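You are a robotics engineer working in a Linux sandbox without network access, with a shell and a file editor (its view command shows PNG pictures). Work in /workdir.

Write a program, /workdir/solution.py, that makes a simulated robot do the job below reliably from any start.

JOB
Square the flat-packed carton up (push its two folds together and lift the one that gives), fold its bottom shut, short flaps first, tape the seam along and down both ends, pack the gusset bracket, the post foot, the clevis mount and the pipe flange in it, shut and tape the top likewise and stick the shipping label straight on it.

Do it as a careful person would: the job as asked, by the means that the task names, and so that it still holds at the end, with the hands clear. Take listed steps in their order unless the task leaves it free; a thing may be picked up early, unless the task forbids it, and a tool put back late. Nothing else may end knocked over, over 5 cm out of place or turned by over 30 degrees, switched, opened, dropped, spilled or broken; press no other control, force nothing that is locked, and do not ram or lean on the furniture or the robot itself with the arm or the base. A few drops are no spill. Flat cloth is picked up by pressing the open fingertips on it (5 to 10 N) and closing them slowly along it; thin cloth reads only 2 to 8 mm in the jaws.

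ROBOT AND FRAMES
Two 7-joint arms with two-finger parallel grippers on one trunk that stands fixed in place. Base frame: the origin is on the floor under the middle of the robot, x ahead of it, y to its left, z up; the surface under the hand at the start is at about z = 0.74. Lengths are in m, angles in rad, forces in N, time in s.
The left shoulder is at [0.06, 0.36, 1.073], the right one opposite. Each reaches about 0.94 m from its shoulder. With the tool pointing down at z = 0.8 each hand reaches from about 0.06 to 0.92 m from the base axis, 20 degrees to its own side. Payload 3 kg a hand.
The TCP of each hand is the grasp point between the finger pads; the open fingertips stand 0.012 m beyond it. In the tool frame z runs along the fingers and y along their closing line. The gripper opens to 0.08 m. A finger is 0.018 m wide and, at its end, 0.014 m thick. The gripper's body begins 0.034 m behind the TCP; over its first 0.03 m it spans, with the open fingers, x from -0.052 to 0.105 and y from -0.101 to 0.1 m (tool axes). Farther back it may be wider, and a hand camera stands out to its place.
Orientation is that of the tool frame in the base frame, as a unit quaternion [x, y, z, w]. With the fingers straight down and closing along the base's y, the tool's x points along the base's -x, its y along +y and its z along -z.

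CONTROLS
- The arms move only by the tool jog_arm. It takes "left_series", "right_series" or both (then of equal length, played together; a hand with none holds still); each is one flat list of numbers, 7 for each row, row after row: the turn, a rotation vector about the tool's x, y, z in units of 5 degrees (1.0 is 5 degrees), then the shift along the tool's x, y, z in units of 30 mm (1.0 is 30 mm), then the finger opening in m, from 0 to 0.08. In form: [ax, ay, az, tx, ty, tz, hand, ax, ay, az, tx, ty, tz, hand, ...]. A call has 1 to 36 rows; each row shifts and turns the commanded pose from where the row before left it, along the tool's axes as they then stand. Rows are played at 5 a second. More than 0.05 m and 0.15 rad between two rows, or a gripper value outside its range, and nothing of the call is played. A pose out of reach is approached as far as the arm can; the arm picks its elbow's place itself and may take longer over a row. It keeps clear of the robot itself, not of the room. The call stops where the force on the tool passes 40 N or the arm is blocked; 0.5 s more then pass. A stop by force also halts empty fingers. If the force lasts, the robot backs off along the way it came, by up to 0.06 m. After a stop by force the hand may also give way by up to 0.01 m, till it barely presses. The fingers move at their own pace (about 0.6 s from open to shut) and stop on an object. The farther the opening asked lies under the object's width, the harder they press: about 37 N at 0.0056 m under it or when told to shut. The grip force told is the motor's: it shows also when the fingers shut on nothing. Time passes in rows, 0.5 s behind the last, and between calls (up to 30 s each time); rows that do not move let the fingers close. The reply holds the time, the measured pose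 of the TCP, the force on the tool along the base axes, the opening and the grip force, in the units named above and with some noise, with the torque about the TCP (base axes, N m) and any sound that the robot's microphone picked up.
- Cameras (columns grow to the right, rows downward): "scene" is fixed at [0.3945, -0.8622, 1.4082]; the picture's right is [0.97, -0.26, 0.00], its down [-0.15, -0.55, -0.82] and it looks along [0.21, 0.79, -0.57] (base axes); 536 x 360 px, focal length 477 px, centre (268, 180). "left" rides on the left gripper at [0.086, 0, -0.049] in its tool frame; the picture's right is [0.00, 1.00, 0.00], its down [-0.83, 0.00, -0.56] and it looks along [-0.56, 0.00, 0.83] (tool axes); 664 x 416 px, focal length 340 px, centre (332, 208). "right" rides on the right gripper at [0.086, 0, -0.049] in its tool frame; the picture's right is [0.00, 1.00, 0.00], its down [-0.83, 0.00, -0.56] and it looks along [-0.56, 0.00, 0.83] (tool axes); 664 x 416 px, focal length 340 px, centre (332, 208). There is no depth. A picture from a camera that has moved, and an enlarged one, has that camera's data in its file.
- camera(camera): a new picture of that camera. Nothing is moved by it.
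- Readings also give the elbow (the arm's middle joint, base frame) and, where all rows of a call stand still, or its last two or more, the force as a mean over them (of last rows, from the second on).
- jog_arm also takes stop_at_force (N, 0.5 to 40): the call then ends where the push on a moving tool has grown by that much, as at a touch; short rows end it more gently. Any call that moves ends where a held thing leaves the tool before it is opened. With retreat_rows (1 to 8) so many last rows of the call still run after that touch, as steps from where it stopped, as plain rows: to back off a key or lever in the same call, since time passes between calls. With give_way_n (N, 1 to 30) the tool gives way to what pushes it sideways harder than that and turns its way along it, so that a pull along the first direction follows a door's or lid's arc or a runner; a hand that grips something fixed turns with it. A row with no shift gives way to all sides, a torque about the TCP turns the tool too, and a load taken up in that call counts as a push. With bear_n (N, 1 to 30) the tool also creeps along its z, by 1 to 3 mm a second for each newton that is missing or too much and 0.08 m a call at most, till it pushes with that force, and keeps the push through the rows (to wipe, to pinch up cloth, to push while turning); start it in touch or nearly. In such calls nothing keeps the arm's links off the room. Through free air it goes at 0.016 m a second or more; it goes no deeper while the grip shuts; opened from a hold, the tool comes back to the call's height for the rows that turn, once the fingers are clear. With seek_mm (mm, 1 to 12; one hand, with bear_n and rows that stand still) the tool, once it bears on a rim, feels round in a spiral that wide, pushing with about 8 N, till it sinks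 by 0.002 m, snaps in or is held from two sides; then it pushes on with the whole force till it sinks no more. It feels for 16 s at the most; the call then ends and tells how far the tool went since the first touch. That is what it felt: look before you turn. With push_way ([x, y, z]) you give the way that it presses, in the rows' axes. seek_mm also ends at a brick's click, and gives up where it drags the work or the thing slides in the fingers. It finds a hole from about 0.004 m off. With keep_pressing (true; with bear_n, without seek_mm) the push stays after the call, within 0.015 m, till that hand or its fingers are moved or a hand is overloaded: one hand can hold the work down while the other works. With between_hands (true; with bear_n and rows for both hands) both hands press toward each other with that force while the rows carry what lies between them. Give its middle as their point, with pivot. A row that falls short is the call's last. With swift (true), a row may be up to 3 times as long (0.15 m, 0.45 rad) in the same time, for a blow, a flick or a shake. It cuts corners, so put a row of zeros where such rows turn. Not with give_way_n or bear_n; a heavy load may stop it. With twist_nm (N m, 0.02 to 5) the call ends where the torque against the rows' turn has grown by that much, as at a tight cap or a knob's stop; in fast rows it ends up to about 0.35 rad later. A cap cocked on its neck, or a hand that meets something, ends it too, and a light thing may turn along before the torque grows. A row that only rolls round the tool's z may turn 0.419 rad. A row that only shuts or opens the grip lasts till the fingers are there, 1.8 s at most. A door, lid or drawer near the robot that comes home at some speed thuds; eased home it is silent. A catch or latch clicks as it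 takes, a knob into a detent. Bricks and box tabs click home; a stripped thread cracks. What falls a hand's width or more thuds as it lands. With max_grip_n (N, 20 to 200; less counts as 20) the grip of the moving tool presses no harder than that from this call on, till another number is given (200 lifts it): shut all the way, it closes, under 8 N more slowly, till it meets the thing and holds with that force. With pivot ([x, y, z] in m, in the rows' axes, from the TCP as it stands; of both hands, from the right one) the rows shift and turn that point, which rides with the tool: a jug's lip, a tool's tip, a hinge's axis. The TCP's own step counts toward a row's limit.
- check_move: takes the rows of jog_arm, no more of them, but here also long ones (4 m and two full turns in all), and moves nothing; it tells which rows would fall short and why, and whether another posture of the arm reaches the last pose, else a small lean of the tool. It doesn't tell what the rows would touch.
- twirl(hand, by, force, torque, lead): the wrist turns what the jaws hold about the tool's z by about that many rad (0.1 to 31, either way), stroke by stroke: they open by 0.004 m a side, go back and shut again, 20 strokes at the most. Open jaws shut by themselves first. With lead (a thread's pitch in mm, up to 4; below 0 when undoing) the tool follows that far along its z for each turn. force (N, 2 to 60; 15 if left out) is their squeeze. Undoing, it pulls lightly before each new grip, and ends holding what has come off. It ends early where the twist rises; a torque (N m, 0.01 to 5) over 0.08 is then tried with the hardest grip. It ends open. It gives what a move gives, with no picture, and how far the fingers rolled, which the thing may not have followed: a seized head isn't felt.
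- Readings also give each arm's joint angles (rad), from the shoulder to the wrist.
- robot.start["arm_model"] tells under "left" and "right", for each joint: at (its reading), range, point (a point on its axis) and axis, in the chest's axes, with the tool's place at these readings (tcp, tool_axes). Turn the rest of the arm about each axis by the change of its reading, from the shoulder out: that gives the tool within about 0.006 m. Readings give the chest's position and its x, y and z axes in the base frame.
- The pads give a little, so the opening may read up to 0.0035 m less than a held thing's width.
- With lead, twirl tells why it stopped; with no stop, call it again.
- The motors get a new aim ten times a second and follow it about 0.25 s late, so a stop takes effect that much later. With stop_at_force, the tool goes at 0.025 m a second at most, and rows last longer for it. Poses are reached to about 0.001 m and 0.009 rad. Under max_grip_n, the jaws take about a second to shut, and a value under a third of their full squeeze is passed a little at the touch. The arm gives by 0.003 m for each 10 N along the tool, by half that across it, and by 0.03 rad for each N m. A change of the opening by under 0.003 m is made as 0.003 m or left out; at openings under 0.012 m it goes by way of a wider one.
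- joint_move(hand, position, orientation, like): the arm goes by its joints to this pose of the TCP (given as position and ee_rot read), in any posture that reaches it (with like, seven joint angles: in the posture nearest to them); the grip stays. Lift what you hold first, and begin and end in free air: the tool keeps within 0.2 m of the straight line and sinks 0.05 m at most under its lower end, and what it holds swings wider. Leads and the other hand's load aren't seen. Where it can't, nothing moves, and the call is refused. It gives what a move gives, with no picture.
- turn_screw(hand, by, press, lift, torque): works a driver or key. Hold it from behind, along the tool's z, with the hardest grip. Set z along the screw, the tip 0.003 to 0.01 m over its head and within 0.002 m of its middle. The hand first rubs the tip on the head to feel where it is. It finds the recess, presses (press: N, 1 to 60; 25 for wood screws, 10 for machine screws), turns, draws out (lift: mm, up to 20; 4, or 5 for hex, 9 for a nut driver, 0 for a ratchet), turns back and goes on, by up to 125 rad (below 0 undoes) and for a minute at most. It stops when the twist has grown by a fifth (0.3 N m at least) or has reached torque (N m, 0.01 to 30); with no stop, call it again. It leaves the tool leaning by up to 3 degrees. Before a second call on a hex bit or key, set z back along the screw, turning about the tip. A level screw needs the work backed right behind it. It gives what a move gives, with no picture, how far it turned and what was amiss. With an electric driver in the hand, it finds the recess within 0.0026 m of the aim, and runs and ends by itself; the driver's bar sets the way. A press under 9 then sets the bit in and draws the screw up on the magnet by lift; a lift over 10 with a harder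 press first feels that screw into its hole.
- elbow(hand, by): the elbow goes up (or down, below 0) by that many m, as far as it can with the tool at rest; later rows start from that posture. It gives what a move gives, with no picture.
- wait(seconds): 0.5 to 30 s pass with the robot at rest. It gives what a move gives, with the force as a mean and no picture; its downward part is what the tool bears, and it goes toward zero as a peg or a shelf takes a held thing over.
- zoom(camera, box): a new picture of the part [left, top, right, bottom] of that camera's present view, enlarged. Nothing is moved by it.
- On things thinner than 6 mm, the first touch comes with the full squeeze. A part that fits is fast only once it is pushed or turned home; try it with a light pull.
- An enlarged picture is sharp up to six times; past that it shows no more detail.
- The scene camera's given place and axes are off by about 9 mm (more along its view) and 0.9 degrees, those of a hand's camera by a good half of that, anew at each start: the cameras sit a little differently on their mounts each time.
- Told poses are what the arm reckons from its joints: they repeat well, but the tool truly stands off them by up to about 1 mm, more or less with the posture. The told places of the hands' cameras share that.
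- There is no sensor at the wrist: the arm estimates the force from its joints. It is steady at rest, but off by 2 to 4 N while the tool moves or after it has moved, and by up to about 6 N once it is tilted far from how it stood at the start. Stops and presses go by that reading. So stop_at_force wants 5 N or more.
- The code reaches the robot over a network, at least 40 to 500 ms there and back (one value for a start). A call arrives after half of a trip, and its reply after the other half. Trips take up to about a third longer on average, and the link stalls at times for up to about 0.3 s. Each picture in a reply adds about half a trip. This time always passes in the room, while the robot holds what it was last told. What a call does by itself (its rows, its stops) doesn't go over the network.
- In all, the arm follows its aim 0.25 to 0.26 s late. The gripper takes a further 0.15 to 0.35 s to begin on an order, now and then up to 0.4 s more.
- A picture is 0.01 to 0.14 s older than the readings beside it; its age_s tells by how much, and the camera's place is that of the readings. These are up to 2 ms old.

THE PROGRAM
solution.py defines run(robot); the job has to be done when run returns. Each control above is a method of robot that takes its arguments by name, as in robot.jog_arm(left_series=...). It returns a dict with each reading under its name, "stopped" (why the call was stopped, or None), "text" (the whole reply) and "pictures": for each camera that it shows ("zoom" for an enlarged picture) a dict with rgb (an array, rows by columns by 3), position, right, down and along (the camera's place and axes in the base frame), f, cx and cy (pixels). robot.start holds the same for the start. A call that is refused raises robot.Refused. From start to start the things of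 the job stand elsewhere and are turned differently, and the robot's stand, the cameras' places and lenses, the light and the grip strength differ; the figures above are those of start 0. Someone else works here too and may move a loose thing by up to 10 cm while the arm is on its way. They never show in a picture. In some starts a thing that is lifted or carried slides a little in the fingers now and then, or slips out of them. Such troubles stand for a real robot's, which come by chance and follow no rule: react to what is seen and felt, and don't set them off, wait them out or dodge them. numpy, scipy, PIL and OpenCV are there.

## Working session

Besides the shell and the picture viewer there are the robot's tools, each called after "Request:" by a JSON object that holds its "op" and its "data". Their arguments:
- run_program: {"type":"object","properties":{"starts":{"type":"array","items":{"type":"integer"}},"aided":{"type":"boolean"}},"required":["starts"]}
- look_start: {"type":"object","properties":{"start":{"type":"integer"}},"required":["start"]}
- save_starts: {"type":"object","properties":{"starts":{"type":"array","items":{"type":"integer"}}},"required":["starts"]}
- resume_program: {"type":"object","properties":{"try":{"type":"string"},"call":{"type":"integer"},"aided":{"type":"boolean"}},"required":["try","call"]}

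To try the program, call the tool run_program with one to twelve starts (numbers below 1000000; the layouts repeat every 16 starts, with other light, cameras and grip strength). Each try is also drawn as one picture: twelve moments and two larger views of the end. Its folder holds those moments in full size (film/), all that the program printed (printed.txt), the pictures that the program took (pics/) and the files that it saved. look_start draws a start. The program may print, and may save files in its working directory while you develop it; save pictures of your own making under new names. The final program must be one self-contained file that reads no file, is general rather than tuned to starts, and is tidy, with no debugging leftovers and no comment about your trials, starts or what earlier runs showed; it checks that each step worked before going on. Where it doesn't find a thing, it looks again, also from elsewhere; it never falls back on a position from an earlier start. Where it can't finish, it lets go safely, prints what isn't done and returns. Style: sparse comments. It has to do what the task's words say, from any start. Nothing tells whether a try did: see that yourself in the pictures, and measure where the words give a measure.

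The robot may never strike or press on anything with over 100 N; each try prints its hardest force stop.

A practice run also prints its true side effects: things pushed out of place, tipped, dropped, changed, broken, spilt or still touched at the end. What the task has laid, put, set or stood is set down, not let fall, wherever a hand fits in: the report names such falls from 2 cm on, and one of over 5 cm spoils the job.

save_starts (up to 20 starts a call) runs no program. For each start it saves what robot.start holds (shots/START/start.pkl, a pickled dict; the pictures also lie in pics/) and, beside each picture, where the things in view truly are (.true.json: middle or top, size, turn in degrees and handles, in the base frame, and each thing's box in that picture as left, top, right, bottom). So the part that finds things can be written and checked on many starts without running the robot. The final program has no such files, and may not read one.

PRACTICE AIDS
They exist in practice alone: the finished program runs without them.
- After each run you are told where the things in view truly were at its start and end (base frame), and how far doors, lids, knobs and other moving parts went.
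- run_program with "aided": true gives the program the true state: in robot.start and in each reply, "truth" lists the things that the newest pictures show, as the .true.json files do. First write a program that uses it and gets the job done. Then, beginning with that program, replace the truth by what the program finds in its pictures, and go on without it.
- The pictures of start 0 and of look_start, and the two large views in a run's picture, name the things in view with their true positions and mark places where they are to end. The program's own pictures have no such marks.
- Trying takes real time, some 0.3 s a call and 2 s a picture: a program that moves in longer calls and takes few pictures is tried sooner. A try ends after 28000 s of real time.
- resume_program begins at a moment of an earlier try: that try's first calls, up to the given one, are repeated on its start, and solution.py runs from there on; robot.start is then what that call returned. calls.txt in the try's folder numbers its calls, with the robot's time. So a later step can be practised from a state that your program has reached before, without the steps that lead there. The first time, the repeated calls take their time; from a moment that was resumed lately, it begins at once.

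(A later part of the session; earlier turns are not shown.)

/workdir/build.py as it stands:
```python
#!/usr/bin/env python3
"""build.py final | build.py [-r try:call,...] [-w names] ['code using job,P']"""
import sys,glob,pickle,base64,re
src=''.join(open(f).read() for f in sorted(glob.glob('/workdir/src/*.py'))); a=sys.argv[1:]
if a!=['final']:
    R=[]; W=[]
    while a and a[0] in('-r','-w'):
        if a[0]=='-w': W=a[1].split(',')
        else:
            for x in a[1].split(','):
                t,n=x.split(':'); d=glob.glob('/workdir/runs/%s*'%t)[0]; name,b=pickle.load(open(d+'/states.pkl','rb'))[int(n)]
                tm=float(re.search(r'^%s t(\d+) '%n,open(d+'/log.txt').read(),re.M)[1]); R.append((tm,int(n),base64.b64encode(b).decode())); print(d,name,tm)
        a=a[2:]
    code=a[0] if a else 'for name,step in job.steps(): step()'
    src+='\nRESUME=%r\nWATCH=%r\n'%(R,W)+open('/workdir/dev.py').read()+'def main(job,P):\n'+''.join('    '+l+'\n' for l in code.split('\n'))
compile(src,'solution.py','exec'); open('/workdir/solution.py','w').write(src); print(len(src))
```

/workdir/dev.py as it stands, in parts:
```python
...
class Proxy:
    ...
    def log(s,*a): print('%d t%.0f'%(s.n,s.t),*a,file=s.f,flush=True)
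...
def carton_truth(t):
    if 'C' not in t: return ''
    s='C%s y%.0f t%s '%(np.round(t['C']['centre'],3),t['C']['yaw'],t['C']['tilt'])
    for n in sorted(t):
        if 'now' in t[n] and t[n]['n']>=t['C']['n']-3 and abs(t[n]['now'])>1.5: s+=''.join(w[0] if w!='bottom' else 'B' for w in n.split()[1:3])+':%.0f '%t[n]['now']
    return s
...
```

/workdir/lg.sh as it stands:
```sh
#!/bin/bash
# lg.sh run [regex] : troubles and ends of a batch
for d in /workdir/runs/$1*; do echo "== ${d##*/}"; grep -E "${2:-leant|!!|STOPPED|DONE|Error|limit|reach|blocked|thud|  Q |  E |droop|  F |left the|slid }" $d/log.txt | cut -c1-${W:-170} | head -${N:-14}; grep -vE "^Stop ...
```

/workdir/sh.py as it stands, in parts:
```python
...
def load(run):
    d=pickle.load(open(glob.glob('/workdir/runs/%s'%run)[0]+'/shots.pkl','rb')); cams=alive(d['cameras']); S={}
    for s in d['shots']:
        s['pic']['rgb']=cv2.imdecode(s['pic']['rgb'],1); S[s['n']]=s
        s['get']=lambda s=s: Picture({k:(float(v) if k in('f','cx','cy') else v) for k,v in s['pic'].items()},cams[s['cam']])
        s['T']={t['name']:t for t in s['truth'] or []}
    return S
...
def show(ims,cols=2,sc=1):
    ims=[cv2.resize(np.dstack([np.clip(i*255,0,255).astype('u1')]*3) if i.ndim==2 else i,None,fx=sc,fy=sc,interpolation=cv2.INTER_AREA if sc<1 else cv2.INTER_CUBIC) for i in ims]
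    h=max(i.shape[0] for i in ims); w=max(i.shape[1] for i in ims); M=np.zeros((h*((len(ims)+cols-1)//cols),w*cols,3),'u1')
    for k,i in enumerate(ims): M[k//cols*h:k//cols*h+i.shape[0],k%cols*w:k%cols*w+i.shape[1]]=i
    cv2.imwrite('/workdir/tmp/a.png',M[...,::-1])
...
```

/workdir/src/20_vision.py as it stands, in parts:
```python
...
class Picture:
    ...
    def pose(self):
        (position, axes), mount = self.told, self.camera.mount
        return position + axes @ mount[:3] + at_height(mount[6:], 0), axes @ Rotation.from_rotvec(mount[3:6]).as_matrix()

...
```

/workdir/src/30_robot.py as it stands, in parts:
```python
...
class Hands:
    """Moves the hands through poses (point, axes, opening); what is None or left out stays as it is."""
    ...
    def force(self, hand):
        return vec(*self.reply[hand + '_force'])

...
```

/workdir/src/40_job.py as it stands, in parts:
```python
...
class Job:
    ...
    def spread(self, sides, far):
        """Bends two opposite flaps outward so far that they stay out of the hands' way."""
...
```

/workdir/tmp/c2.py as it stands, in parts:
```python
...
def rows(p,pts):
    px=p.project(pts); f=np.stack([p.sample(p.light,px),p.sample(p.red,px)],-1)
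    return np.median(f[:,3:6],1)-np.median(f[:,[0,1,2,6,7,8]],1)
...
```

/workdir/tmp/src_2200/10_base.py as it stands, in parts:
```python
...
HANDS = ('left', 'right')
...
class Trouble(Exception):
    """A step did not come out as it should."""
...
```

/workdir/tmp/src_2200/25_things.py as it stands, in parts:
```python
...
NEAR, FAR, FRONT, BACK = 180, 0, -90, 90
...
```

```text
truly, at the start (base frame, m): flat-packed carton middle [0.698, -0.265, 0.742], turned -92.0 degrees; gusset bracket middle [0.568, -0.095, 0.759], turned -64.0 degrees; flat-packed carton inside top [0.654, -0.264, 0.818], turned -92.0 degrees; post foot middle [0.543, 0.14, 0.759], turned 73.0 degrees; clevis mount middle [0.675, -0.034, 0.759], turned 133.0 degrees; pipe flange middle [0.665, 0.134, 0.758], turned -115.0 degrees; shipping label middle [0.783, 0.034, 0.815], turned -94.0 degrees; flat-packed carton left bottom flap middle [0.615, -0.233, 0.748], turned to 0.0 degrees (shut 90.0, open 0.0); flat-packed carton front bottom flap middle [0.61, -0.263, 0.742], turned to 0.0 degrees (shut 90.0, open 0.0); flat-packed carton left wall middle [0.699, -0.235, 0.748], turned to 2.0 degrees (shut 90.0, open 0.0); flat-packed carton back bottom flap middle [0.605, -0.412, 0.751], turned to 0.0 degrees (shut 90.0, open 0.0); flat-packed carton back wall middle [0.693, -0.415, 0.751], turned to 178.0 degrees (shut 90.0, open 0.0); flat-packed carton right bottom flap middle [0.608, -0.443, 0.744], turned to -0.0 degrees (shut 90.0, open 0.0); flat-packed carton right wall middle [0.692, -0.446, 0.744], turned to 2.0 degrees (shut 90.0, open 0.0); flat-packed carton left top flap middle [0.784, -0.238, 0.748], turned to 0.0 degrees (shut 90.0, open 0.0); flat-packed carton front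 top flap middle [0.787, -0.268, 0.742], turned to 0.0 degrees (shut 90.0, open 0.0)
truly, at the end (base frame, m): flat-packed carton middle [0.554, -0.246, 0.792], turned 151.0 degrees; shipping label middle [0.602, -0.146, 0.845], turned -119.0 degrees; red tape gun middle [0.75, -0.575, 0.769], turned -15.0 degrees; flat-packed carton right top flap middle [0.528, -0.143, 0.839], turned to 89.8 degrees (shut 90.0, open 0.0); flat-packed carton back top flap middle [0.603, -0.141, 0.843], turned to 90.1 degrees (shut 90.0, open 0.0); small crate middle [0.78, -0.815, 0.777], turned -2.0 degrees; flat-packed carton right wall middle [0.494, -0.126, 0.792], turned to 87.4 degrees (shut 90.0, open 0.0); flat-packed carton back wall middle [0.622, -0.108, 0.792], turned to 92.6 degrees (shut 90.0, open 0.0); flat-packed carton front top flap middle [0.572, -0.212, 0.843], turned to 90.1 degrees (shut 90.0, open 0.0); flat-packed carton left top flap middle [0.647, -0.211, 0.839], turned to 89.8 degrees (shut 90.0, open 0.0); flat-packed carton left wall middle [0.682, -0.228, 0.792], turned to 87.4 degrees (shut 90.0, open 0.0)
truly, parts that move: flat-packed carton left bottom flap turns from 90 (shut) to 0 (open) degrees: 0 at the start, -9.9 to 120.6 on the way, 89.7 at the end; flat-packed carton front bottom flap turns from 90 (shut) to 0 (open) degrees: 0 at the start, -107.2 to 90.3 on the way, 90 at the end; flat-packed carton left wall turns from 90 (shut) to 0 (open) degrees: 2 at the start, 2 to 135 on the way, 87.4 at the end; flat-packed carton back bottom flap turns from 90 (shut) to 0 (open) degrees: 0 at the start, -107.5 to 90.3 on the way, 90 at the end; flat-packed carton back wall turns from 90 (shut) to 0 (open) degrees: 178 at the start, 45 to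 178 on the way, 92.6 at the end; flat-packed carton right bottom flap turns from 90 (shut) to 0 (open) degrees: -0 at the start, -9.9 to 120.9 on the way, 89.7 at the end; flat-packed carton right wall turns from 90 (shut) to 0 (open) degrees: 2 at the start, 2 to 135 on the way, 87.4 at the end; flat-packed carton left top flap turns from 90 (shut) to 0 (open) degrees: 0 at the start, -135.4 to 121.9 on the way, 89.8 at the end

start 167: the program ran to its end; ended at 1131 s after 530 calls; force stops 0; side effects: none; picture: runs/088_start167/film.png
truly, at the start (base frame, m): flat-packed carton middle [0.703, -0.189, 0.742], turned -80.0 degrees; gusset bracket middle [0.591, 0.071, 0.759], turned 156.0 degrees; flat-packed carton inside top [0.659, -0.196, 0.818], turned -80.0 degrees; post foot middle [0.599, 0.184, 0.759], turned 151.0 degrees; clevis mount middle [0.724, 0.068, 0.759], turned 155.0 degrees; pipe flange middle [0.713, 0.153, 0.758], turned 149.0 degrees; shipping label middle [0.85, 0.06, 0.815], turned -90.0 degrees; flat-packed carton left bottom flap middle [0.614, -0.173, 0.748], turned to 0.0 degrees (shut 90.0, open 0.0); flat-packed carton front bottom flap middle [0.615, -0.204, 0.742], turned to 0.0 degrees (shut 90.0, open 0.0); flat-packed carton left wall middle [0.698, -0.159, 0.748], turned to 2.0 degrees (shut 90.0, open 0.0); flat-packed carton back bottom flap middle [0.64, -0.352, 0.751], turned to 0.0 degrees (shut 90.0, open 0.0); flat-packed carton back wall middle [0.727, -0.337, 0.751], turned to 178.0 degrees (shut 90.0, open 0.0); flat-packed carton left top flap middle [0.782, -0.145, 0.748], turned to 0.0 degrees (shut 90.0, open 0.0); small crate middle [0.81, 0.33, 0.777], turned 1.0 degrees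; flat-packed carton front top flap middle [0.79, -0.174, 0.742], turned to 0.0 degrees (shut 90.0, open 0.0)
truly, at the end (base frame, m): flat-packed carton middle [0.593, -0.219, 0.792], turned 152.0 degrees; shipping label middle [0.641, -0.119, 0.845], turned -119.0 degrees; red tape gun middle [0.766, -0.574, 0.769], turned 4.0 degrees; flat-packed carton right top flap middle [0.567, -0.115, 0.839], turned to 89.8 degrees (shut 90.0, open 0.0); flat-packed carton back top flap middle [0.642, -0.114, 0.843], turned to 90.1 degrees (shut 90.0, open 0.0); flat-packed carton right wall middle [0.532, -0.099, 0.792], turned to 87.4 degrees (shut 90.0, open 0.0); small crate middle [0.83, -0.815, 0.777], turned -2.0 degrees; flat-packed carton back wall middle [0.66, -0.08, 0.792], turned to 92.6 degrees (shut 90.0, open 0.0); flat-packed carton front top flap middle [0.611, -0.185, 0.843], turned to 90.1 degrees (shut 90.0, open 0.0); flat-packed carton left top flap middle [0.686, -0.183, 0.839], turned to 89.8 degrees (shut 90.0, open 0.0); flat-packed carton back bottom flap middle [0.642, -0.114, 0.742], turned to 90.0 degrees (shut 90.0, open 0.0); flat-packed carton left wall middle [0.721, -0.2, 0.792], turned to 87.4 degrees (shut 90.0, open 0.0)
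truly, parts that move: flat-packed carton left bottom flap turns from 90 (shut) to 0 (open) degrees: 0 at the start, -10 to 119.5 on the way, 89.7 at the end; flat-packed carton front bottom flap turns from 90 (shut) to 0 (open) degrees: 0 at the start, -107.8 to 90.3 on the way, 90 at the end; flat-packed carton left wall turns from 90 (shut) to 0 (open) degrees: 2 at the start, 2 to 135 on the way, 87.4 at the end; flat-packed carton back bottom flap turns from 90 (shut) to 0 (open) degrees: 0 at the start, -107 to 90.3 on the way, 90 at the end; flat-packed carton back wall turns from 90 (shut) to 0 (open) degrees: 178 at the start, 45 to 178 on the way, 92.6 at the end; flat-packed carton left top flap turns from 90 (shut) to 0 (open) degrees: 0 at the start, -139.5 to 121 on the way, 89.8 at the end; flat-packed carton front top flap turns from 90 (shut) to 0 (open) degrees: 0 at the start, -132.7 to 90.3 on the way, 90.1 at the end; flat-packed carton back top flap turns from 90 (shut) to 0 (open) degrees: 0 at the start, -134 to 90.3 on the way, 90.1 at the end

start 172: the program ran to its end; ended at 992 s after 518 calls; force stops 0; side effects: none; picture: runs/088_start172/film.png
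truly, at the start (base frame, m): flat-packed carton middle [0.49, -0.084, 0.742], turned -78.0 degrees; gusset bracket middle [0.54, 0.106, 0.759], turned -42.0 degrees; flat-packed carton inside top [0.446, -0.093, 0.818], turned -78.0 degrees; post foot middle [0.427, 0.19, 0.759], turned 157.0 degrees; clevis mount middle [0.383, 0.286, 0.759], turned -78.0 degrees; pipe flange middle [0.569, 0.214, 0.758], turned -164.0 degrees; shipping label middle [0.671, 0.179, 0.815], turned -112.0 degrees; flat-packed carton left wall middle [0.484, -0.054, 0.748], turned to 2.0 degrees (shut 90.0, open 0.0); flat-packed carton left top flap middle [0.567, -0.037, 0.748], turned to 0.0 degrees (shut 90.0, open 0.0); flat-packed carton front top flap middle [0.577, -0.066, 0.742], turned to 0.0 degrees (shut 90.0, open 0.0); flat-packed carton left bottom flap middle [0.401, -0.071, 0.748], turned to 0.0 degrees (shut 90.0, open 0.0); flat-packed carton front bottom flap middle [0.403, -0.101, 0.742], turned to 0.0 degrees (shut 90.0, open 0.0); flat-packed carton back wall middle [0.52, -0.23, 0.751], turned to 178.0 degrees (shut 90.0, open 0.0); flat-packed carton back top flap middle [0.607, -0.213, 0.751], turned to 0.0 degrees (shut 90.0, open 0.0); flat-packed carton right wall middle [0.526, -0.26, 0.744], turned to 2.0 degrees (shut 90.0, open 0.0); flat-packed carton back bottom flap middle [0.433, -0.248, 0.751], turned to 0.0 degrees (shut 90.0, open 0.0)
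truly, at the end (base frame, m): flat-packed carton middle [0.522, -0.203, 0.792], turned 151.0 degrees; shipping label middle [0.574, -0.104, 0.845], turned -119.0 degrees; red tape gun middle [0.563, -0.439, 0.769], turned 16.0 degrees; flat-packed carton front top flap middle [0.541, -0.169, 0.843], turned to 90.2 degrees (shut 90.0, open 0.0); flat-packed carton right top flap middle [0.497, -0.099, 0.839], turned to 89.9 degrees (shut 90.0, open 0.0); flat-packed carton back top flap middle [0.572, -0.099, 0.843], turned to 90.2 degrees (shut 90.0, open 0.0); flat-packed carton left top flap middle [0.616, -0.169, 0.839], turned to 89.9 degrees (shut 90.0, open 0.0); flat-packed carton right wall middle [0.463, -0.082, 0.792], turned to 87.4 degrees (shut 90.0, open 0.0); flat-packed carton left wall middle [0.65, -0.185, 0.792], turned to 87.4 degrees (shut 90.0, open 0.0); flat-packed carton back wall middle [0.591, -0.065, 0.792], turned to 92.6 degrees (shut 90.0, open 0.0); small crate middle [0.63, -0.715, 0.777], turned -2.0 degrees; label feeder middle [0.696, 0.169, 0.777], turned -112.0 degrees
truly, parts that move: flat-packed carton left wall turns from 90 (shut) to 0 (open) degrees: 2 at the start, 2 to 135 on the way, 87.4 at the end; flat-packed carton left top flap turns from 90 (shut) to 0 (open) degrees: 0 at the start, -138.4 to 120.7 on the way, 89.9 at the end; flat-packed carton front top flap turns from 90 (shut) to 0 (open) degrees: 0 at the start, -134.7 to 90.3 on the way, 90.2 at the end; flat-packed carton left bottom flap turns from 90 (shut) to 0 (open) degrees: 0 at the start, -9.8 to 119.2 on the way, 89.7 at the end; flat-packed carton front bottom flap turns from 90 (shut) to 0 (open) degrees: 0 at the start, -109.3 to 90.3 on the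 way, 90 at the end; flat-packed carton back wall turns from 90 (shut) to 0 (open) degrees: 178 at the start, 45 to 178 on the way, 92.6 at the end; flat-packed carton back top flap turns from 90 (shut) to 0 (open) degrees: 0 at the start, -132.7 to 90.3 on the way, 90.2 at the end; flat-packed carton right wall turns from 90 (shut) to 0 (open) degrees: 2 at the start, 2 to 135 on the way, 87.4 at the end

start 173: the program ran to its end; ended at 686 s after 367 calls; force stops 1, the hardest at 40 N; side effects: none; picture: runs/088_start173/film.png
truly, at the start (base frame, m): flat-packed carton middle [0.64, -0.142, 0.742], turned -92.0 degrees; gusset bracket middle [0.519, 0.063, 0.759], turned 74.0 degrees; flat-packed carton inside top [0.595, -0.141, 0.818], turned -92.0 degrees; post foot middle [0.494, 0.157, 0.759], turned -26.0 degrees; clevis mount middle [0.639, 0.051, 0.759], turned -105.0 degrees; pipe flange middle [0.604, 0.198, 0.758], turned -120.0 degrees; shipping label middle [0.755, 0.089, 0.815], turned -94.0 degrees; flat-packed carton back wall middle [0.633, -0.292, 0.751], turned to 178.0 degrees (shut 90.0, open 0.0); flat-packed carton back bottom flap middle [0.545, -0.288, 0.751], turned to 0.0 degrees (shut 90.0, open 0.0); flat-packed carton back top flap middle [0.722, -0.296, 0.751], turned to 0.0 degrees (shut 90.0, open 0.0); small crate middle [0.66, 0.38, 0.777], turned 1.0 degrees; label feeder middle [0.781, 0.087, 0.777], turned -94.0 degrees; red tape gun middle [0.661, -0.513, 0.769], turned 3.0 degrees; flat-packed carton front bottom flap middle [0.551, -0.139, 0.742], turned to 0.0 degrees (shut 90.0, open 0.0); flat-packed carton left bottom flap middle [0.556, -0.109, 0.748], turned to 0.0 degrees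 (shut 90.0, open 0.0); flat-packed carton left wall middle [0.641, -0.112, 0.748], turned to 2.0 degrees (shut 90.0, open 0.0)
truly, at the end (base frame, m): flat-packed carton middle [0.48, -0.207, 0.792], turned 157.0 degrees; gusset bracket middle [0.453, 0.091, 0.759], turned 46.0 degrees; flat-packed carton inside top [0.51, -0.136, 0.748], turned 157.0 degrees; pipe flange middle [0.604, 0.198, 0.758], turned -120.0 degrees; shipping label middle [0.755, 0.089, 0.815], turned -94.0 degrees; flat-packed carton front top flap middle [0.466, -0.239, 0.858], turned to -67.5 degrees (shut 90.0, open 0.0); flat-packed carton right top flap middle [0.376, -0.081, 0.855], turned to -65.9 degrees (shut 90.0, open 0.0); flat-packed carton back top flap middle [0.548, -0.031, 0.857], turned to -68.9 degrees (shut 90.0, open 0.0); flat-packed carton left top flap middle [0.639, -0.19, 0.851], turned to -71.7 degrees (shut 90.0, open 0.0); flat-packed carton left wall middle [0.605, -0.177, 0.792], turned to 87.4 degrees (shut 90.0, open 0.0); flat-packed carton right wall middle [0.409, -0.093, 0.792], turned to 87.4 degrees (shut 90.0, open 0.0); flat-packed carton back wall middle [0.534, -0.063, 0.793], turned to 92.6 degrees (shut 90.0, open 0.0); flat-packed carton front bottom flap middle [0.495, -0.172, 0.742], turned to 89.9 degrees (shut 90.0, open 0.0); flat-packed carton left bottom flap middle [0.569, -0.164, 0.746], turned to 89.7 degrees (shut 90.0, open 0.0); flat-packed carton right bottom flap middle [0.444, -0.106, 0.746], turned to 89.7 degrees (shut 90.0, open 0.0); flat-packed carton back bottom flap middle [0.519, -0.098, 0.742], turned to 89.9 degrees (shut 90.0, open 0.0)
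truly, parts that move: flat-packed carton back wall turns from 90 (shut) to 0 (open) degrees: 178 at the start, 45 to 178 on the way, 92.6 at the end; flat-packed carton back bottom flap turns from 90 (shut) to 0 (open) degrees: 0 at the start, -104.9 to 90.1 on the way, 89.9 at the end; flat-packed carton back top flap turns from 90 (shut) to 0 (open) degrees: 0 at the start, -135.5 to 4.5 on the way, -68.9 at the end; flat-packed carton front bottom flap turns from 90 (shut) to 0 (open) degrees: 0 at the start, -109.1 to 90.1 on the way, 89.9 at the end; flat-packed carton left bottom flap turns from 90 (shut) to 0 (open) degrees: 0 at the start, -9.5 to 117.4 on the way, 89.7 at the end; flat-packed carton left wall turns from 90 (shut) to 0 (open) degrees: 2 at the start, 2 to 135 on the way, 87.4 at the end; flat-packed carton front top flap turns from 90 (shut) to 0 (open) degrees: 0 at the start, -132.6 to 2.1 on the way, -67.5 at the end; flat-packed carton left top flap turns from 90 (shut) to 0 (open) degrees: 0 at the start, -140.3 to 0 on the way, -71.7 at the end
Trying again: the gusset bracket is not where it was
Interrupted: stopped in row 5 (left hand): the force on the tool passed its limit at 40 N (the readings are from after the stop); the commanded pose is now the measured one
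Trying again: a flap is not spread
^^^^^^^^^^^^^^
  File "solution.py", line 926, in attempt
    return action(*arguments)
  File "solution.py", line 1131, in once
    action(name)
    ~~~~~~^^^^^^
  File "solution.py", line 1916, in g
    v=f(job,*a,**k)
  File "solution.py", line 1705, in pack_part
    self.take_part(name, grip)
    ~~~~~~~~~~~~~~^^^^^^^^^^^^
  File "solution.py", line 1916, in g
    v=f(job,*a,**k)
  File "solution.py", line 1087, in take_part
    hands, pose = self.hands, self.close_on(name, grip)
                              ~~~~~~~~~~~~~^^^^^^^^^^^^
  File "solution.py", line 1071, in close_on
    pose = kind.grip_pose(self.parts[name], *grip)
TypeError: Value after * must be an iterable, not NoneType

start 174: the program ran to its end; ended at 1365 s after 674 calls; force stops 0; side effects: none; picture: runs/088_start174/film.png
truly, at the start (base frame, m): gusset bracket middle [0.389, 0.055, 0.759], turned 108.0 degrees; flat-packed carton inside top [0.495, -0.125, 0.818], turned -90.0 degrees; post foot middle [0.435, 0.19, 0.759], turned -96.0 degrees; clevis mount middle [0.52, 0.044, 0.759], turned -106.0 degrees; pipe flange middle [0.547, 0.165, 0.758], turned 87.0 degrees; shipping label middle [0.65, 0.11, 0.815], turned -90.0 degrees; flat-packed carton back top flap middle [0.629, -0.275, 0.751], turned to 0.0 degrees (shut 90.0, open 0.0); small crate middle [0.61, 0.38, 0.777], turned 1.0 degrees; flat-packed carton back wall middle [0.54, -0.275, 0.751], turned to 178.0 degrees (shut 90.0, open 0.0); flat-packed carton right top flap middle [0.625, -0.305, 0.744], turned to -0.0 degrees (shut 90.0, open 0.0); flat-packed carton right wall middle [0.54, -0.305, 0.744], turned to 2.0 degrees (shut 90.0, open 0.0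); flat-packed carton front top flap middle [0.629, -0.125, 0.742], turned to 0.0 degrees (shut 90.0, open 0.0); label feeder middle [0.676, 0.11, 0.777], turned -90.0 degrees; flat-packed carton left top flap middle [0.625, -0.095, 0.748], turned to 0.0 degrees (shut 90.0, open 0.0); flat-packed carton left wall middle [0.54, -0.095, 0.748], turned to 2.0 degrees (shut 90.0, open 0.0); flat-packed carton back bottom flap middle [0.451, -0.275, 0.751], turned to 0.0 degrees (shut 90.0, open 0.0)
truly, at the end (base frame, m): flat-packed carton middle [0.512, -0.263, 0.792], turned 151.0 degrees; shipping label middle [0.564, -0.163, 0.845], turned -120.0 degrees; red tape gun middle [0.564, -0.522, 0.769], turned 5.0 degrees; flat-packed carton front top flap middle [0.53, -0.229, 0.843], turned to 90.2 degrees (shut 90.0, open 0.0); flat-packed carton right top flap middle [0.487, -0.159, 0.839], turned to 89.9 degrees (shut 90.0, open 0.0); flat-packed carton back top flap middle [0.562, -0.159, 0.843], turned to 90.2 degrees (shut 90.0, open 0.0); flat-packed carton left top flap middle [0.606, -0.229, 0.839], turned to 89.9 degrees (shut 90.0, open 0.0); small crate middle [0.63, -0.765, 0.777], turned -2.0 degrees; flat-packed carton right wall middle [0.453, -0.142, 0.792], turned to 87.4 degrees (shut 90.0, open 0.0); flat-packed carton back wall middle [0.581, -0.125, 0.792], turned to 92.6 degrees (shut 90.0, open 0.0); flat-packed carton left wall middle [0.64, -0.246, 0.792], turned to 87.4 degrees (shut 90.0, open 0.0); label feeder middle [0.676, 0.11, 0.777], turned -90.0 degrees
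truly, parts that move: flat-packed carton back top flap turns from 90 (shut) to 0 (open) degrees: 0 at the start, -135.9 to 90.3 on the way, 90.2 at the end; flat-packed carton back wall turns from 90 (shut) to 0 (open) degrees: 178 at the start, 45 to 178 on the way, 92.6 at the end; flat-packed carton right top flap turns from 90 (shut) to 0 (open) degrees: -0 at the start, -131.8 to 119.1 on the way, 89.9 at the end; flat-packed carton right wall turns from 90 (shut) to 0 (open) degrees: 2 at the start, 2 to 135 on the way, 87.4 at the end; flat-packed carton front top flap turns from 90 (shut) to 0 (open) degrees: 0 at the start, -132.9 to 90.3 on the way, 90.2 at the end; flat-packed carton left top flap turns from 90 (shut) to 0 (open) degrees: 0 at the start, -135.8 to 121.8 on the way, 89.9 at the end; flat-packed carton left wall turns from 90 (shut) to 0 (open) degrees: 2 at the start, 2 to 135 on the way, 87.4 at the end; flat-packed carton back bottom flap turns from 90 (shut) to 0 (open) degrees: 0 at the start, -106.3 to 90.2 on the way, 90 at the end
Trying again: the post foot is not where it was
Trying again: what was held has left the fingers
Trying again: there is no room to grip the pipe flange
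Trying again: there is no room to grip the pipe flange
Trying again: there is no room to grip the pipe flange

start 175: the program ran to its end; ended at 1197 s after 575 calls; force stops 0; side effects: none; picture: runs/088_start175/film.png
truly, at the start (base frame, m): flat-packed carton middle [0.596, -0.159, 0.742], turned -114.0 degrees; gusset bracket middle [0.486, 0.034, 0.759], turned 119.0 degrees; flat-packed carton inside top [0.556, -0.141, 0.818], turned -114.0 degrees; post foot middle [0.481, 0.147, 0.759], turned 0.0 degrees; clevis mount middle [0.57, 0.084, 0.759], turned -72.0 degrees; pipe flange middle [0.592, 0.173, 0.758], turned 0.0 degrees; shipping label middle [0.697, 0.101, 0.815], turned -81.0 degrees; flat-packed carton back wall middle [0.534, -0.296, 0.751], turned to 178.0 degrees (shut 90.0, open 0.0); flat-packed carton back bottom flap middle [0.453, -0.259, 0.751], turned to 0.0 degrees (shut 90.0, open 0.0); flat-packed carton right wall middle [0.522, -0.323, 0.744], turned to 2.0 degrees (shut 90.0, open 0.0); flat-packed carton right bottom flap middle [0.444, -0.288, 0.744], turned to -0.0 degrees (shut 90.0, open 0.0); flat-packed carton back top flap middle [0.615, -0.333, 0.751], turned to 0.0 degrees (shut 90.0, open 0.0); flat-packed carton right top flap middle [0.599, -0.358, 0.744], turned to -0.0 degrees (shut 90.0, open 0.0); flat-packed carton front bottom flap middle [0.516, -0.123, 0.742], turned to 0.0 degrees (shut 90.0, open 0.0); flat-packed carton left wall middle [0.609, -0.132, 0.748], turned to 2.0 degrees (shut 90.0, open 0.0); flat-packed carton left bottom flap middle [0.532, -0.097, 0.748], turned to 0.0 degrees (shut 90.0, open 0.0)
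truly, at the end (base frame, m): flat-packed carton middle [0.534, -0.245, 0.792], turned 149.0 degrees; shipping label middle [0.586, -0.146, 0.845], turned -121.0 degrees; red tape gun middle [0.624, -0.489, 0.769], turned -7.0 degrees; flat-packed carton front top flap middle [0.554, -0.212, 0.843], turned to 89.9 degrees (shut 90.0, open 0.0); flat-packed carton right top flap middle [0.512, -0.141, 0.839], turned to 89.7 degrees (shut 90.0, open 0.0); flat-packed carton left top flap middle [0.629, -0.214, 0.839], turned to 89.7 degrees (shut 90.0, open 0.0); flat-packed carton back top flap middle [0.588, -0.143, 0.843], turned to 90.0 degrees (shut 90.0, open 0.0); flat-packed carton left wall middle [0.663, -0.232, 0.792], turned to 87.4 degrees (shut 90.0, open 0.0); flat-packed carton right wall middle [0.479, -0.123, 0.792], turned to 87.4 degrees (shut 90.0, open 0.0); flat-packed carton back wall middle [0.607, -0.11, 0.792], turned to 92.6 degrees (shut 90.0, open 0.0); small crate middle [0.68, -0.765, 0.777], turned -2.0 degrees; label feeder middle [0.721, 0.105, 0.777], turned -81.0 degrees
truly, parts that move: flat-packed carton back wall turns from 90 (shut) to 0 (open) degrees: 178 at the start, 45 to 178 on the way, 92.6 at the end; flat-packed carton back bottom flap turns from 90 (shut) to 0 (open) degrees: 0 at the start, -106 to 90.3 on the way, 90 at the end; flat-packed carton right wall turns from 90 (shut) to 0 (open) degrees: 2 at the start, 2 to 135 on the way, 87.4 at the end; flat-packed carton right bottom flap turns from 90 (shut) to 0 (open) degrees: -0 at the start, -10 to 120.1 on the way, 89.7 at the end; flat-packed carton back top flap turns from 90 (shut) to 0 (open) degrees: 0 at the start, -133.5 to 90.1 on the way, 90 at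 the end; flat-packed carton right top flap turns from 90 (shut) to 0 (open) degrees: -0 at the start, -128.5 to 118.9 on the way, 89.7 at the end; flat-packed carton front bottom flap turns from 90 (shut) to 0 (open) degrees: 0 at the start, -108.8 to 90.3 on the way, 90 at the end; flat-packed carton left wall turns from 90 (shut) to 0 (open) degrees: 2 at the start, 2 to 135 on the way, 87.4 at the end
Trying again: the lying carton is not to be seen
```

```bash
cd /workdir; N=9 W=140 ./lg.sh 088 "leant|!!|STOPPED|DONE|Error|limit|thud|left the tool"
```

```text
== 088_start160
44 t71   > stopped in row 3 (left hand): the held thing left the tool
44 t71 !! park what was held has left the fingers
550 t1087 DONE
Trying again: what was held has left the fingers
== 088_start161
310 t648 !! take_part the post foot is not where it was
310 t648 !! pack_part the post foot is not where it was
427 t879   > stopped in row 9 (right hand): the held thing left the tool
427 t879 !! raise_gun what was held has left the fingers
429 t882 !! shut_and_tape what was held has left the fingers
559 t1162 DONE
Trying again: the post foot is not where it was
Interrupted: what was held has left the fingers
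Trying again: the long flaps are not held shut
== 088_start162
549 t1057 DONE
== 088_start163
44 t65 !! take_part the clevis mount is not gripped
44 t65 !! park the clevis mount is not gripped
580 t1045 DONE
Trying again: the clevis mount is not gripped
== 088_start164
41 t60 !! take_part the clevis mount is not where it was
41 t60 !! park the clevis mount is not where it was
575 t1078 DONE
Trying again: the clevis mount is not where it was
Trying again: the seam is not taped all along
== 088_start165
30 t50 !! take_part the clevis mount is not gripped
30 t50 !! park the clevis mount is not gripped
46 t89 !! take_part the clevis mount is not gripped
46 t89 !! park the clevis mount is not gripped
570 t1132 DONE
Trying again: the clevis mount is not gripped
Trying again: the clevis mount is not gripped
== 088_start166
501 t904 DONE
== 088_start167
530 t1130 DONE
== 088_start172
518 t992 DONE
== 088_start173
27 t40 !! take_part the gusset bracket is not where it was
27 t40 !! park the gusset bracket is not where it was
321 t606   > stopped in row 5 (left hand): passed its limit at 40 N 
321 t606 !! spread stopped in row 5 (left hand): the force on the tool passed its limit at 40 N (the readings are from after the stop); the 
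TypeError: Value after * must be an iterable, not NoneType
Trying again: the gusset bracket is not where it was
Interrupted: stopped in row 5 (left hand): the force on the tool passed its limit at 40 N (the readings are from after t
Trying again: a flap is not spread
^^^^^^^^^^^^^^
  File "solution.py", line 926, in attempt
== 088_start174
27 t42 !! take_part the post foot is not where it was
27 t42 !! park the post foot is not where it was
429 t870   > heard: thud
429 t870   > stopped in row 7 (left hand): the held thing left the tool
429 t870 !! pack_part what was held has left the fingers
441 t889 !! tug there is no room to grip the pipe flange
441 t889 !! park there is no room to grip the pipe flange
441 t889 !! pack_part there is no room to grip the pipe flange
452 t908 !! tug there is no room to grip the pipe flange
Trying again: the post foot is not where it was
Trying again: what was held has left the fingers
Trying again: there is no room to grip the pipe flange
Trying again: there is no room to grip the pipe flange
Trying again: there is no room to grip the pipe flange
== 088_start175
81 t147 !! look_at_lying the lying carton is not to be seen
81 t147 !! slide_flat the lying carton is not to be seen
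575 t1197 DONE
Trying again: the lying carton is not to be seen
```

```bash
cd /workdir; awk '$1>=285' runs/088_start173/log.txt | grep -v "^ " | cut -c1-150 | head -24; echo; grep -vE "heard: rip$| T " runs/088_start164/log.txt | awk '$1>=195 && $1<=300' | cut -c1-130 | head -30; echo; awk '$1>=50 && $1<=125' runs/088_start175/log.txt | cut -c1-130
```

```text
296 t550 look_at_box 1 [ 0.5675 -0.1735] [-23  93   7   0   2  -1] [0.25] | 
296 t550 quarter_turn
315 t592 look_at_box 2 [ 0.5661 -0.1784] [-26  94   1  -1   1   1] [0.72] | 
315 t592 spread [ 90 -90] 135
321 t606   > stopped in row 5 (left hand): passed its limit at 40 N 
321 t606 !! spread stopped in row 5 (left hand): the force on the tool passed its limit at 40 N (the readings are from after the stop); the commanded 
336 t628 look_at_box 2 [ 0.5041 -0.1294] [-21  93   0   0 -19 -19] [0.86] | 
336 t628 spread [ 90 -90] 135
350 t652 look_at_box 2 [ 0.5039 -0.1274] [-21  94   0   0 -67 -69] [0.86] | 
350 t652 spread [180   0] 135
364 t682 look_at_box 2 [ 0.5073 -0.1349] [-24  93 -65 -71 -67 -69] [0.93] | 
367 t686  inside 0.161
367 t686 pack_part gusset bracket
367 t686 take_part gusset bracket
367 t686  took gusset bracket opening 0.08 [0.93] None
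367 t686 n.py", line 1772, in pack_parts
TypeError: Value after * must be an iterable, not NoneType

199 t356 raise_gun
203 t366  droop -8.2 None grip 27.9
203 t366 run_tape
210 t382   > heard: snap, rip
213 t394   > heard: rip, rip
215 t400   > heard: snap, rip
216 t403   > heard: rip, rip
217 t405   > heard: snap
219 t409 put_gun_back
236 t434 look_at_box 0 [ 0.6097 -0.1807] [-30  89  83  83  87  91] [0.76] | 
236 t434 shut_and_tape
236 t434 restore_gun
255 t479 follow_box 0 [ 0.6089 -0.1784] [-30  89  90  90  90  90] [0.85] | 
255 t479 take_gun
261 t489 raise_gun
265 t499  droop -8.2 None grip 27.8
265 t499 run_tape
274 t517   > heard: rip, rip
277 t528   > heard: rip, rip, rip, rip
280 t537   > heard: rip, rip
281 t539   > heard: snap
283 t543 put_gun_back
300 t568 look_at_box 0 [ 0.6131 -0.1794] [-29  89  85  84  85  85] [0.71] | 
300 t568 restore_gun

58 t100 look_at_lying [   0.641   -0.063 -114.515    2.094] [0.97] | 
58 t100 slide_flat
81 t147 !! look_at_lying the lying carton is not to be seen
81 t147 look_at_lying [   0.641   -0.063 -114.515    2.094] [0.05] | 
81 t147 !! slide_flat the lying carton is not to be seen
89 t161 look_at_lying [  0.543  -0.012 -92.391   2.306] [0.99] | 
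89 t161 slide_flat
106 t196 look_at_lying [  0.466  -0.017 -67.026   2.17 ] [0.99] | 
106 t196 slide_flat
122 t228 look_at_lying [  0.421  -0.039 -50.844   1.976] [1.0] | 
122 t228 slide_flat
```

```bash
cd /workdir; python3 - <<'E'
exec(open('sh.py').read())
S=load('088_start173'); ks=[n for n in S if 290<n<345]; print([(n,S[n]['cam']) for n in ks])
show([S[n]['pic']['rgb'] for n in ks[:9]],3,.65)
E
```

```text
[(292, 'right'), (295, 'left'), (296, 'right'), (311, 'right'), (314, 'left'), (315, 'right'), (325, 'right'), (328, 'left'), (329, 'right'), (332, 'right'), (335, 'left'), (336, 'right')]
```

View /workdir/tmp/a.png

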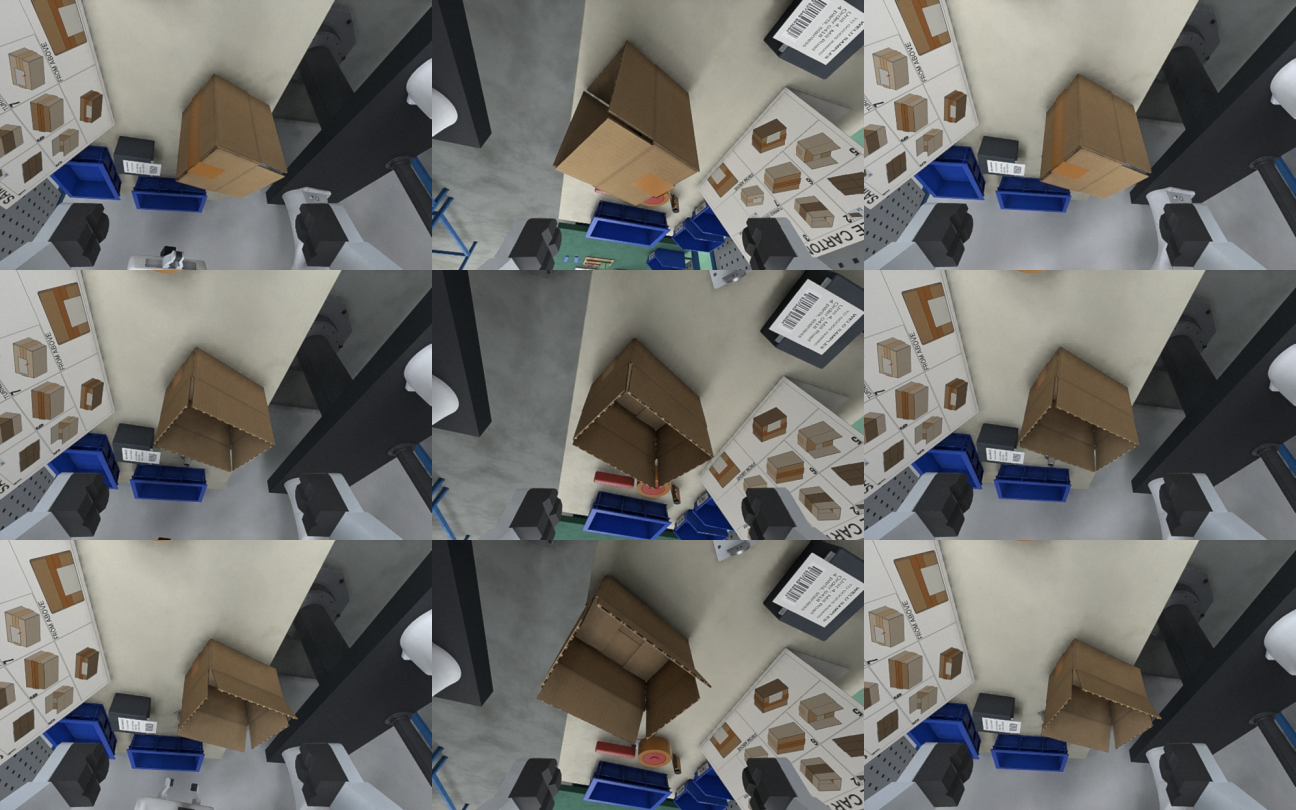

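```bash
cd /workdir; grep -l "!! spread" runs/*/log.txt; sed -n 315,323p runs/088_start173/calls.txt; python3 - <<'E'
import glob,re
for d in sorted(glob.glob('runs/088*')+glob.glob('runs/079*')):
    L=[l for l in open(d+'/log.txt') if 'look_at_box 1' in l or 'look_at_box 2' in l][:4]
    print(d[5:],*[re.sub(r' +',' ',l.split('look_at_box')[1].split('|')[0]).strip()[:58] for l in L[:2]],sep=' | ')
E
cat > tmp/t3.txt <<'E'
h=job.hands; ims=[]
def snap(tag):
    r=P.r.camera(camera='scene'); ims.append(r['pictures']['scene']['rgb']); T={t['name'].replace('flat-packed carton','C').strip():dict(t,n=0) for t in r['truth']}
    for c in HANDS: ims.append(P.r.camera(camera=c)['pictures'][c]['rgb'])
    pickle.dump(ims,open('ims.pkl','wb'))
    P.log('S',tag,h.pose('left')[0].round(3),h.force('left').round(),h.force('right').round(),carton_truth(T))
play=Hands.play
def spy(s,rows,options,hitches):
    if len(rows.get('left',[]))<14 or 'right' not in rows: 
        try: return play(s,rows,options,hitches)
        finally: snap('call')
    for k in range(0,8,2):
        try: play(s,{a:rows[a][k:k+2] for a in rows},options,hitches)
        finally: snap('row %d'%(k+2))
    raise Trouble('end')
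Hands.play=spy
job.spread((BACK,FRONT),135)
E
./build.py -r 088_start173:315 "$(cat tmp/t3.txt)"
```

```text
runs/088_start173/log.txt
315 592.1 s camera
316 594.3 s jog_arm
317 596.5 s joint_move
318 601.6 s joint_move
319 603.1 s jog_arm
320 604.5 s jog_arm
321 606.0 s jog_arm
322 607.9 s jog_arm
323 614.4 s joint_move
079_start34 | 1 [ 0.627 -0.1449] [-25 93 8 0 2 -2] [0.24] | 2 [ 0.6243 -0.1499] [-26 94 1 -1 1 1] [0.72]
079_start39 | 1 [ 0.6222 -0.1497] [-23 92 9 -1 4 -1] [0.24] | 2 [ 0.6215 -0.1544] [-26 94 0 1 2 -1] [0.67]
079_start41 | 1 [ 0.5773 -0.1737] [-23 93 7 -1 3 -2] [0.26] | 2 [ 0.5749 -0.178 ] [-26 94 1 -1 1 1] [0.85]
079_start43 | 1 [ 0.5772 -0.1745] [-24 93 7 0 3 -1] [0.25] | 2 [ 0.5758 -0.1786] [-26 94 1 0 2 2] [0.72]
079_start44 | 1 [ 0.5579 -0.1325] [-24 93 7 -1 3 0] [0.25] | 2 [ 0.5557 -0.1372] [-26 94 1 0 1 0] [0.7]
079_start47 | 1 [ 0.5695 -0.1744] [-24 94 4 0 2 0] [0.27] | 2 [ 0.5674 -0.1788] [-27 94 1 0 0 1] [0.89]
079_start49
079_start51 | 1 [ 0.587 -0.1736] [-24 93 8 0 2 0] [0.25] | 2 [ 0.5848 -0.1783] [-26 94 1 0 1 1] [0.87]
079_start52 | 1 [ 0.5784 -0.1732] [-24 93 6 0 3 0] [0.26] | 2 [ 0.5759 -0.1767] [-26 94 1 0 1 1] [0.88]
079_start54 | 1 [ 0.5883 -0.1747] [-24 93 -29 0 3 -2] [0.25] | 2 [ 0.5866 -0.1794] [-26 94 1 0 1 1] [0.71]
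079_start56 | 1 [ 0.5889 -0.1732] [-24 93 6 0 2 0] [0.24] | 2 [ 0.5869 -0.1786] [-26 94 1 0 1 1] [0.72]
079_start62
088_start160 | 1 [ 0.5675 -0.1733] [-23 93 7 0 4 -2] [0.26] | 2 [ 0.5668 -0.1782] [-27 94 2 1 1 1] [0.7]
088_start161 | 1 [ 0.5684 -0.1546] [-24 93 7 -1 4 -1] [0.26] | 2 [ 0.5658 -0.1585] [-27 94 1 0 1 0] [0.67]
088_start162 | 1 [ 0.6286 -0.1468] [-24 93 8 0 3 -1] [0.25] | 2 [ 0.6254 -0.1499] [-26 94 1 -1 1 1] [0.72]
088_start163 | 1 [ 0.5883 -0.1746] [-25 93 8 -1 2 0] [0.25] | 2 [ 0.5859 -0.1783] [-27 94 1 0 2 1] [0.73]
088_start164 | 1 [ 0.5794 -0.1748] [-24 93 7 0 3 -1] [0.26] | 2 [ 0.5768 -0.1783] [-26 94 1 0 1 0] [0.73]
088_start165 | 1 [ 0.5692 -0.1744] [-24 93 5 -1 3 0] [0.27] | 2 [ 0.5666 -0.1781] [-26 94 1 0 1 1] [0.75]
088_start166 | 1 [ 0.5889 -0.1754] [-24 93 9 0 2 0] [0.24] | 2 [ 0.5875 -0.1792] [-26 94 1 0 1 1] [0.74]
088_start167 | 1 [ 0.6272 -0.1451] [-24 93 8 0 2 -1] [0.24] | 2 [ 0.624 -0.1495] [-26 94 1 0 1 1] [0.85]
088_start172 | 1 [ 0.5575 -0.1328] [-24 93 4 0 3 0] [0.26] | 2 [ 0.555 -0.1363] [-26 94 1 1 2 1] [0.75]
088_start173 | 1 [ 0.5675 -0.1735] [-23 93 7 0 2 -1] [0.25] | 2 [ 0.5661 -0.1784] [-26 94 1 -1 1 1] [0.72]
088_start174 | 1 [ 0.5583 -0.1746] [-25 93 4 -1 2 0] [0.26] | 2 [ 0.5562 -0.1781] [-26 94 1 1 1 1] [0.87]
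088_start175 | 1 [ 0.5682 -0.1742] [-24 93 6 -1 2 -1] [0.26] | 2 [ 0.5669 -0.1781] [-27 94 1 1 0 1] [0.7]
/workdir/runs/088_start173 spread 592.0
111863
```

Request:
{"op": "resume_program", "data": {"try": "088_start173", "call": 315, "aided": true}}

```text
start 173: the program ran to its end; ended at 613 s after 34 calls; force stops 0; side effects: none; picture: runs/089_start173/film.png
truly, at the start (base frame, m): flat-packed carton middle [0.64, -0.142, 0.742], turned -92.0 degrees; gusset bracket middle [0.519, 0.063, 0.759], turned 74.0 degrees; flat-packed carton inside top [0.595, -0.141, 0.818], turned -92.0 degrees; post foot middle [0.494, 0.157, 0.759], turned -26.0 degrees; clevis mount middle [0.639, 0.051, 0.759], turned -105.0 degrees; pipe flange middle [0.604, 0.198, 0.758], turned -120.0 degrees; shipping label middle [0.755, 0.089, 0.815], turned -94.0 degrees; flat-packed carton back wall middle [0.633, -0.292, 0.751], turned to 178.0 degrees (shut 90.0, open 0.0); flat-packed carton back bottom flap middle [0.545, -0.288, 0.751], turned to 0.0 degrees (shut 90.0, open 0.0); flat-packed carton back top flap middle [0.722, -0.296, 0.751], turned to 0.0 degrees (shut 90.0, open 0.0); small crate middle [0.66, 0.38, 0.777], turned 1.0 degrees; label feeder middle [0.781, 0.087, 0.777], turned -94.0 degrees; red tape gun middle [0.661, -0.513, 0.769], turned 3.0 degrees; flat-packed carton front bottom flap middle [0.551, -0.139, 0.742], turned to 0.0 degrees (shut 90.0, open 0.0); flat-packed carton left bottom flap middle [0.556, -0.109, 0.748], turned to 0.0 degrees (shut 90.0, open 0.0); flat-packed carton left wall middle [0.641, -0.112, 0.748], turned to 2.0 degrees (shut 90.0, open 0.0)
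truly, at the end (base frame, m): flat-packed carton middle [0.53, -0.258, 0.792], turned 154.0 degrees; gusset bracket middle [0.453, 0.091, 0.759], turned 46.0 degrees; post foot middle [0.494, 0.157, 0.759], turned -26.0 degrees; clevis mount middle [0.614, 0.106, 0.759], turned -135.0 degrees; pipe flange middle [0.604, 0.198, 0.758], turned -120.0 degrees; flat-packed carton front top flap middle [0.521, -0.278, 0.874], turned to -35.4 degrees (shut 90.0, open 0.0); flat-packed carton back top flap middle [0.602, -0.098, 0.875], turned to -35.1 degrees (shut 90.0, open 0.0); flat-packed carton left top flap middle [0.658, -0.235, 0.877], turned to -0.9 degrees (shut 90.0, open 0.0); flat-packed carton back wall middle [0.592, -0.117, 0.793], turned to 92.6 degrees (shut 90.0, open 0.0); flat-packed carton right top flap middle [0.466, -0.141, 0.877], turned to 1.3 degrees (shut 90.0, open 0.0); label feeder middle [0.781, 0.087, 0.777], turned -94.0 degrees; flat-packed carton left wall middle [0.657, -0.234, 0.793], turned to 87.4 degrees (shut 90.0, open 0.0); red tape gun middle [0.662, -0.512, 0.769], turned 2.0 degrees; flat-packed carton right wall middle [0.465, -0.14, 0.793], turned to 87.4 degrees (shut 90.0, open 0.0); flat-packed carton back bottom flap middle [0.575, -0.151, 0.742], turned to 89.9 degrees (shut 90.0, open 0.0); flat-packed carton right bottom flap middle [0.5, -0.156, 0.746], turned to 89.7 degrees (shut 90.0, open 0.0)
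truly, parts that move: flat-packed carton back wall turns from 90 (shut) to 0 (open) degrees: 178 at the start, 45 to 178 on the way, 92.6 at the end; flat-packed carton back bottom flap turns from 90 (shut) to 0 (open) degrees: 0 at the start, -104.9 to 90.1 on the way, 89.9 at the end; flat-packed carton back top flap turns from 90 (shut) to 0 (open) degrees: 0 at the start, -72.3 to 4.5 on the way, -35.1 at the end; flat-packed carton front bottom flap turns from 90 (shut) to 0 (open) degrees: 0 at the start, -109.1 to 90.1 on the way, 90 at the end; flat-packed carton left bottom flap turns from 90 (shut) to 0 (open) degrees: 0 at the start, -9.5 to 117.4 on the way, 89.7 at the end; flat-packed carton left wall turns from 90 (shut) to 0 (open) degrees: 2 at the start, 2 to 135 on the way, 87.4 at the end; flat-packed carton front top flap turns from 90 (shut) to 0 (open) degrees: 0 at the start, -72.5 to 2.1 on the way, -35.4 at the end; flat-packed carton left top flap turns from 90 (shut) to 0 (open) degrees: 0 at the start, -1.1 to 0 on the way, -0.9 at the end
Stopped end
```

```bash
cd /workdir; cut -c1-200 runs/089*/log.txt | head -30
```

```text
315 t592 spread [ 90 -90] 135
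316 t593 S call [0.504 0.04  1.129] [ 1. -0.  1.] [ 1. -2. -1.] C[ 0.535 -0.248  0.792] y154 t90 bw:93 lw:87 rw:87 
319 t603 S call [ 0.59  -0.13   0.997] [-1.  0. -1.] [ 2.  0. -1.] C[ 0.535 -0.248  0.792] y154 t90 bw:93 fB:90 lB:90 lw:87 rB:90 rw:87 
320 t605 S call [ 0.593 -0.125  0.905] [ 1.  0. -0.] [ 2.  0. -0.] C[ 0.535 -0.248  0.792] y154 t90 bB:90 bw:93 fB:90 lB:90 lw:87 rB:90 rw:87 
321 t606 S row 2 [ 0.599 -0.111  0.903] [-2. -4. -0.] [ 3.  4. -2.] C[ 0.534 -0.249  0.793] y154 t90 bt:-10 bw:93 ft:-10 rw:87 
322 t607 S row 4 [ 0.606 -0.096  0.9  ] [-4. -9.  1.] [ 5.  8. -1.] C[ 0.534 -0.249  0.793] y154 t90 bB:90 bt:-28 bw:93 ft:-28 lw:87 rB:90 rw:87 
323 t609 S row 6 [ 0.615 -0.078  0.892] [-2. -4.  3.] [4. 6. 2.] C[ 0.534 -0.25   0.792] y154 t90 bB:90 bt:-52 bw:93 ft:-51 lB:90 lw:87 rB:90 rw:87 
324 t610 S row 8 [ 0.621 -0.067  0.876] [-5. -4.  2.] [5. 6. 3.] C[ 0.534 -0.25   0.792] y154 t90 bB:90 bt:-72 bw:93 ft:-72 lw:87 rw:87 
324 t610 !! spread end
324 t610 STOPPED end
325 t613 S call [0.622 0.039 1.   ] [ 0.  1. -0.] [ 2.  2. -2.] C[ 0.53  -0.258  0.792] y154 t90 bB:90 bt:-35 bw:93 ft:-35 lw:87 rB:90 rw:87 
```

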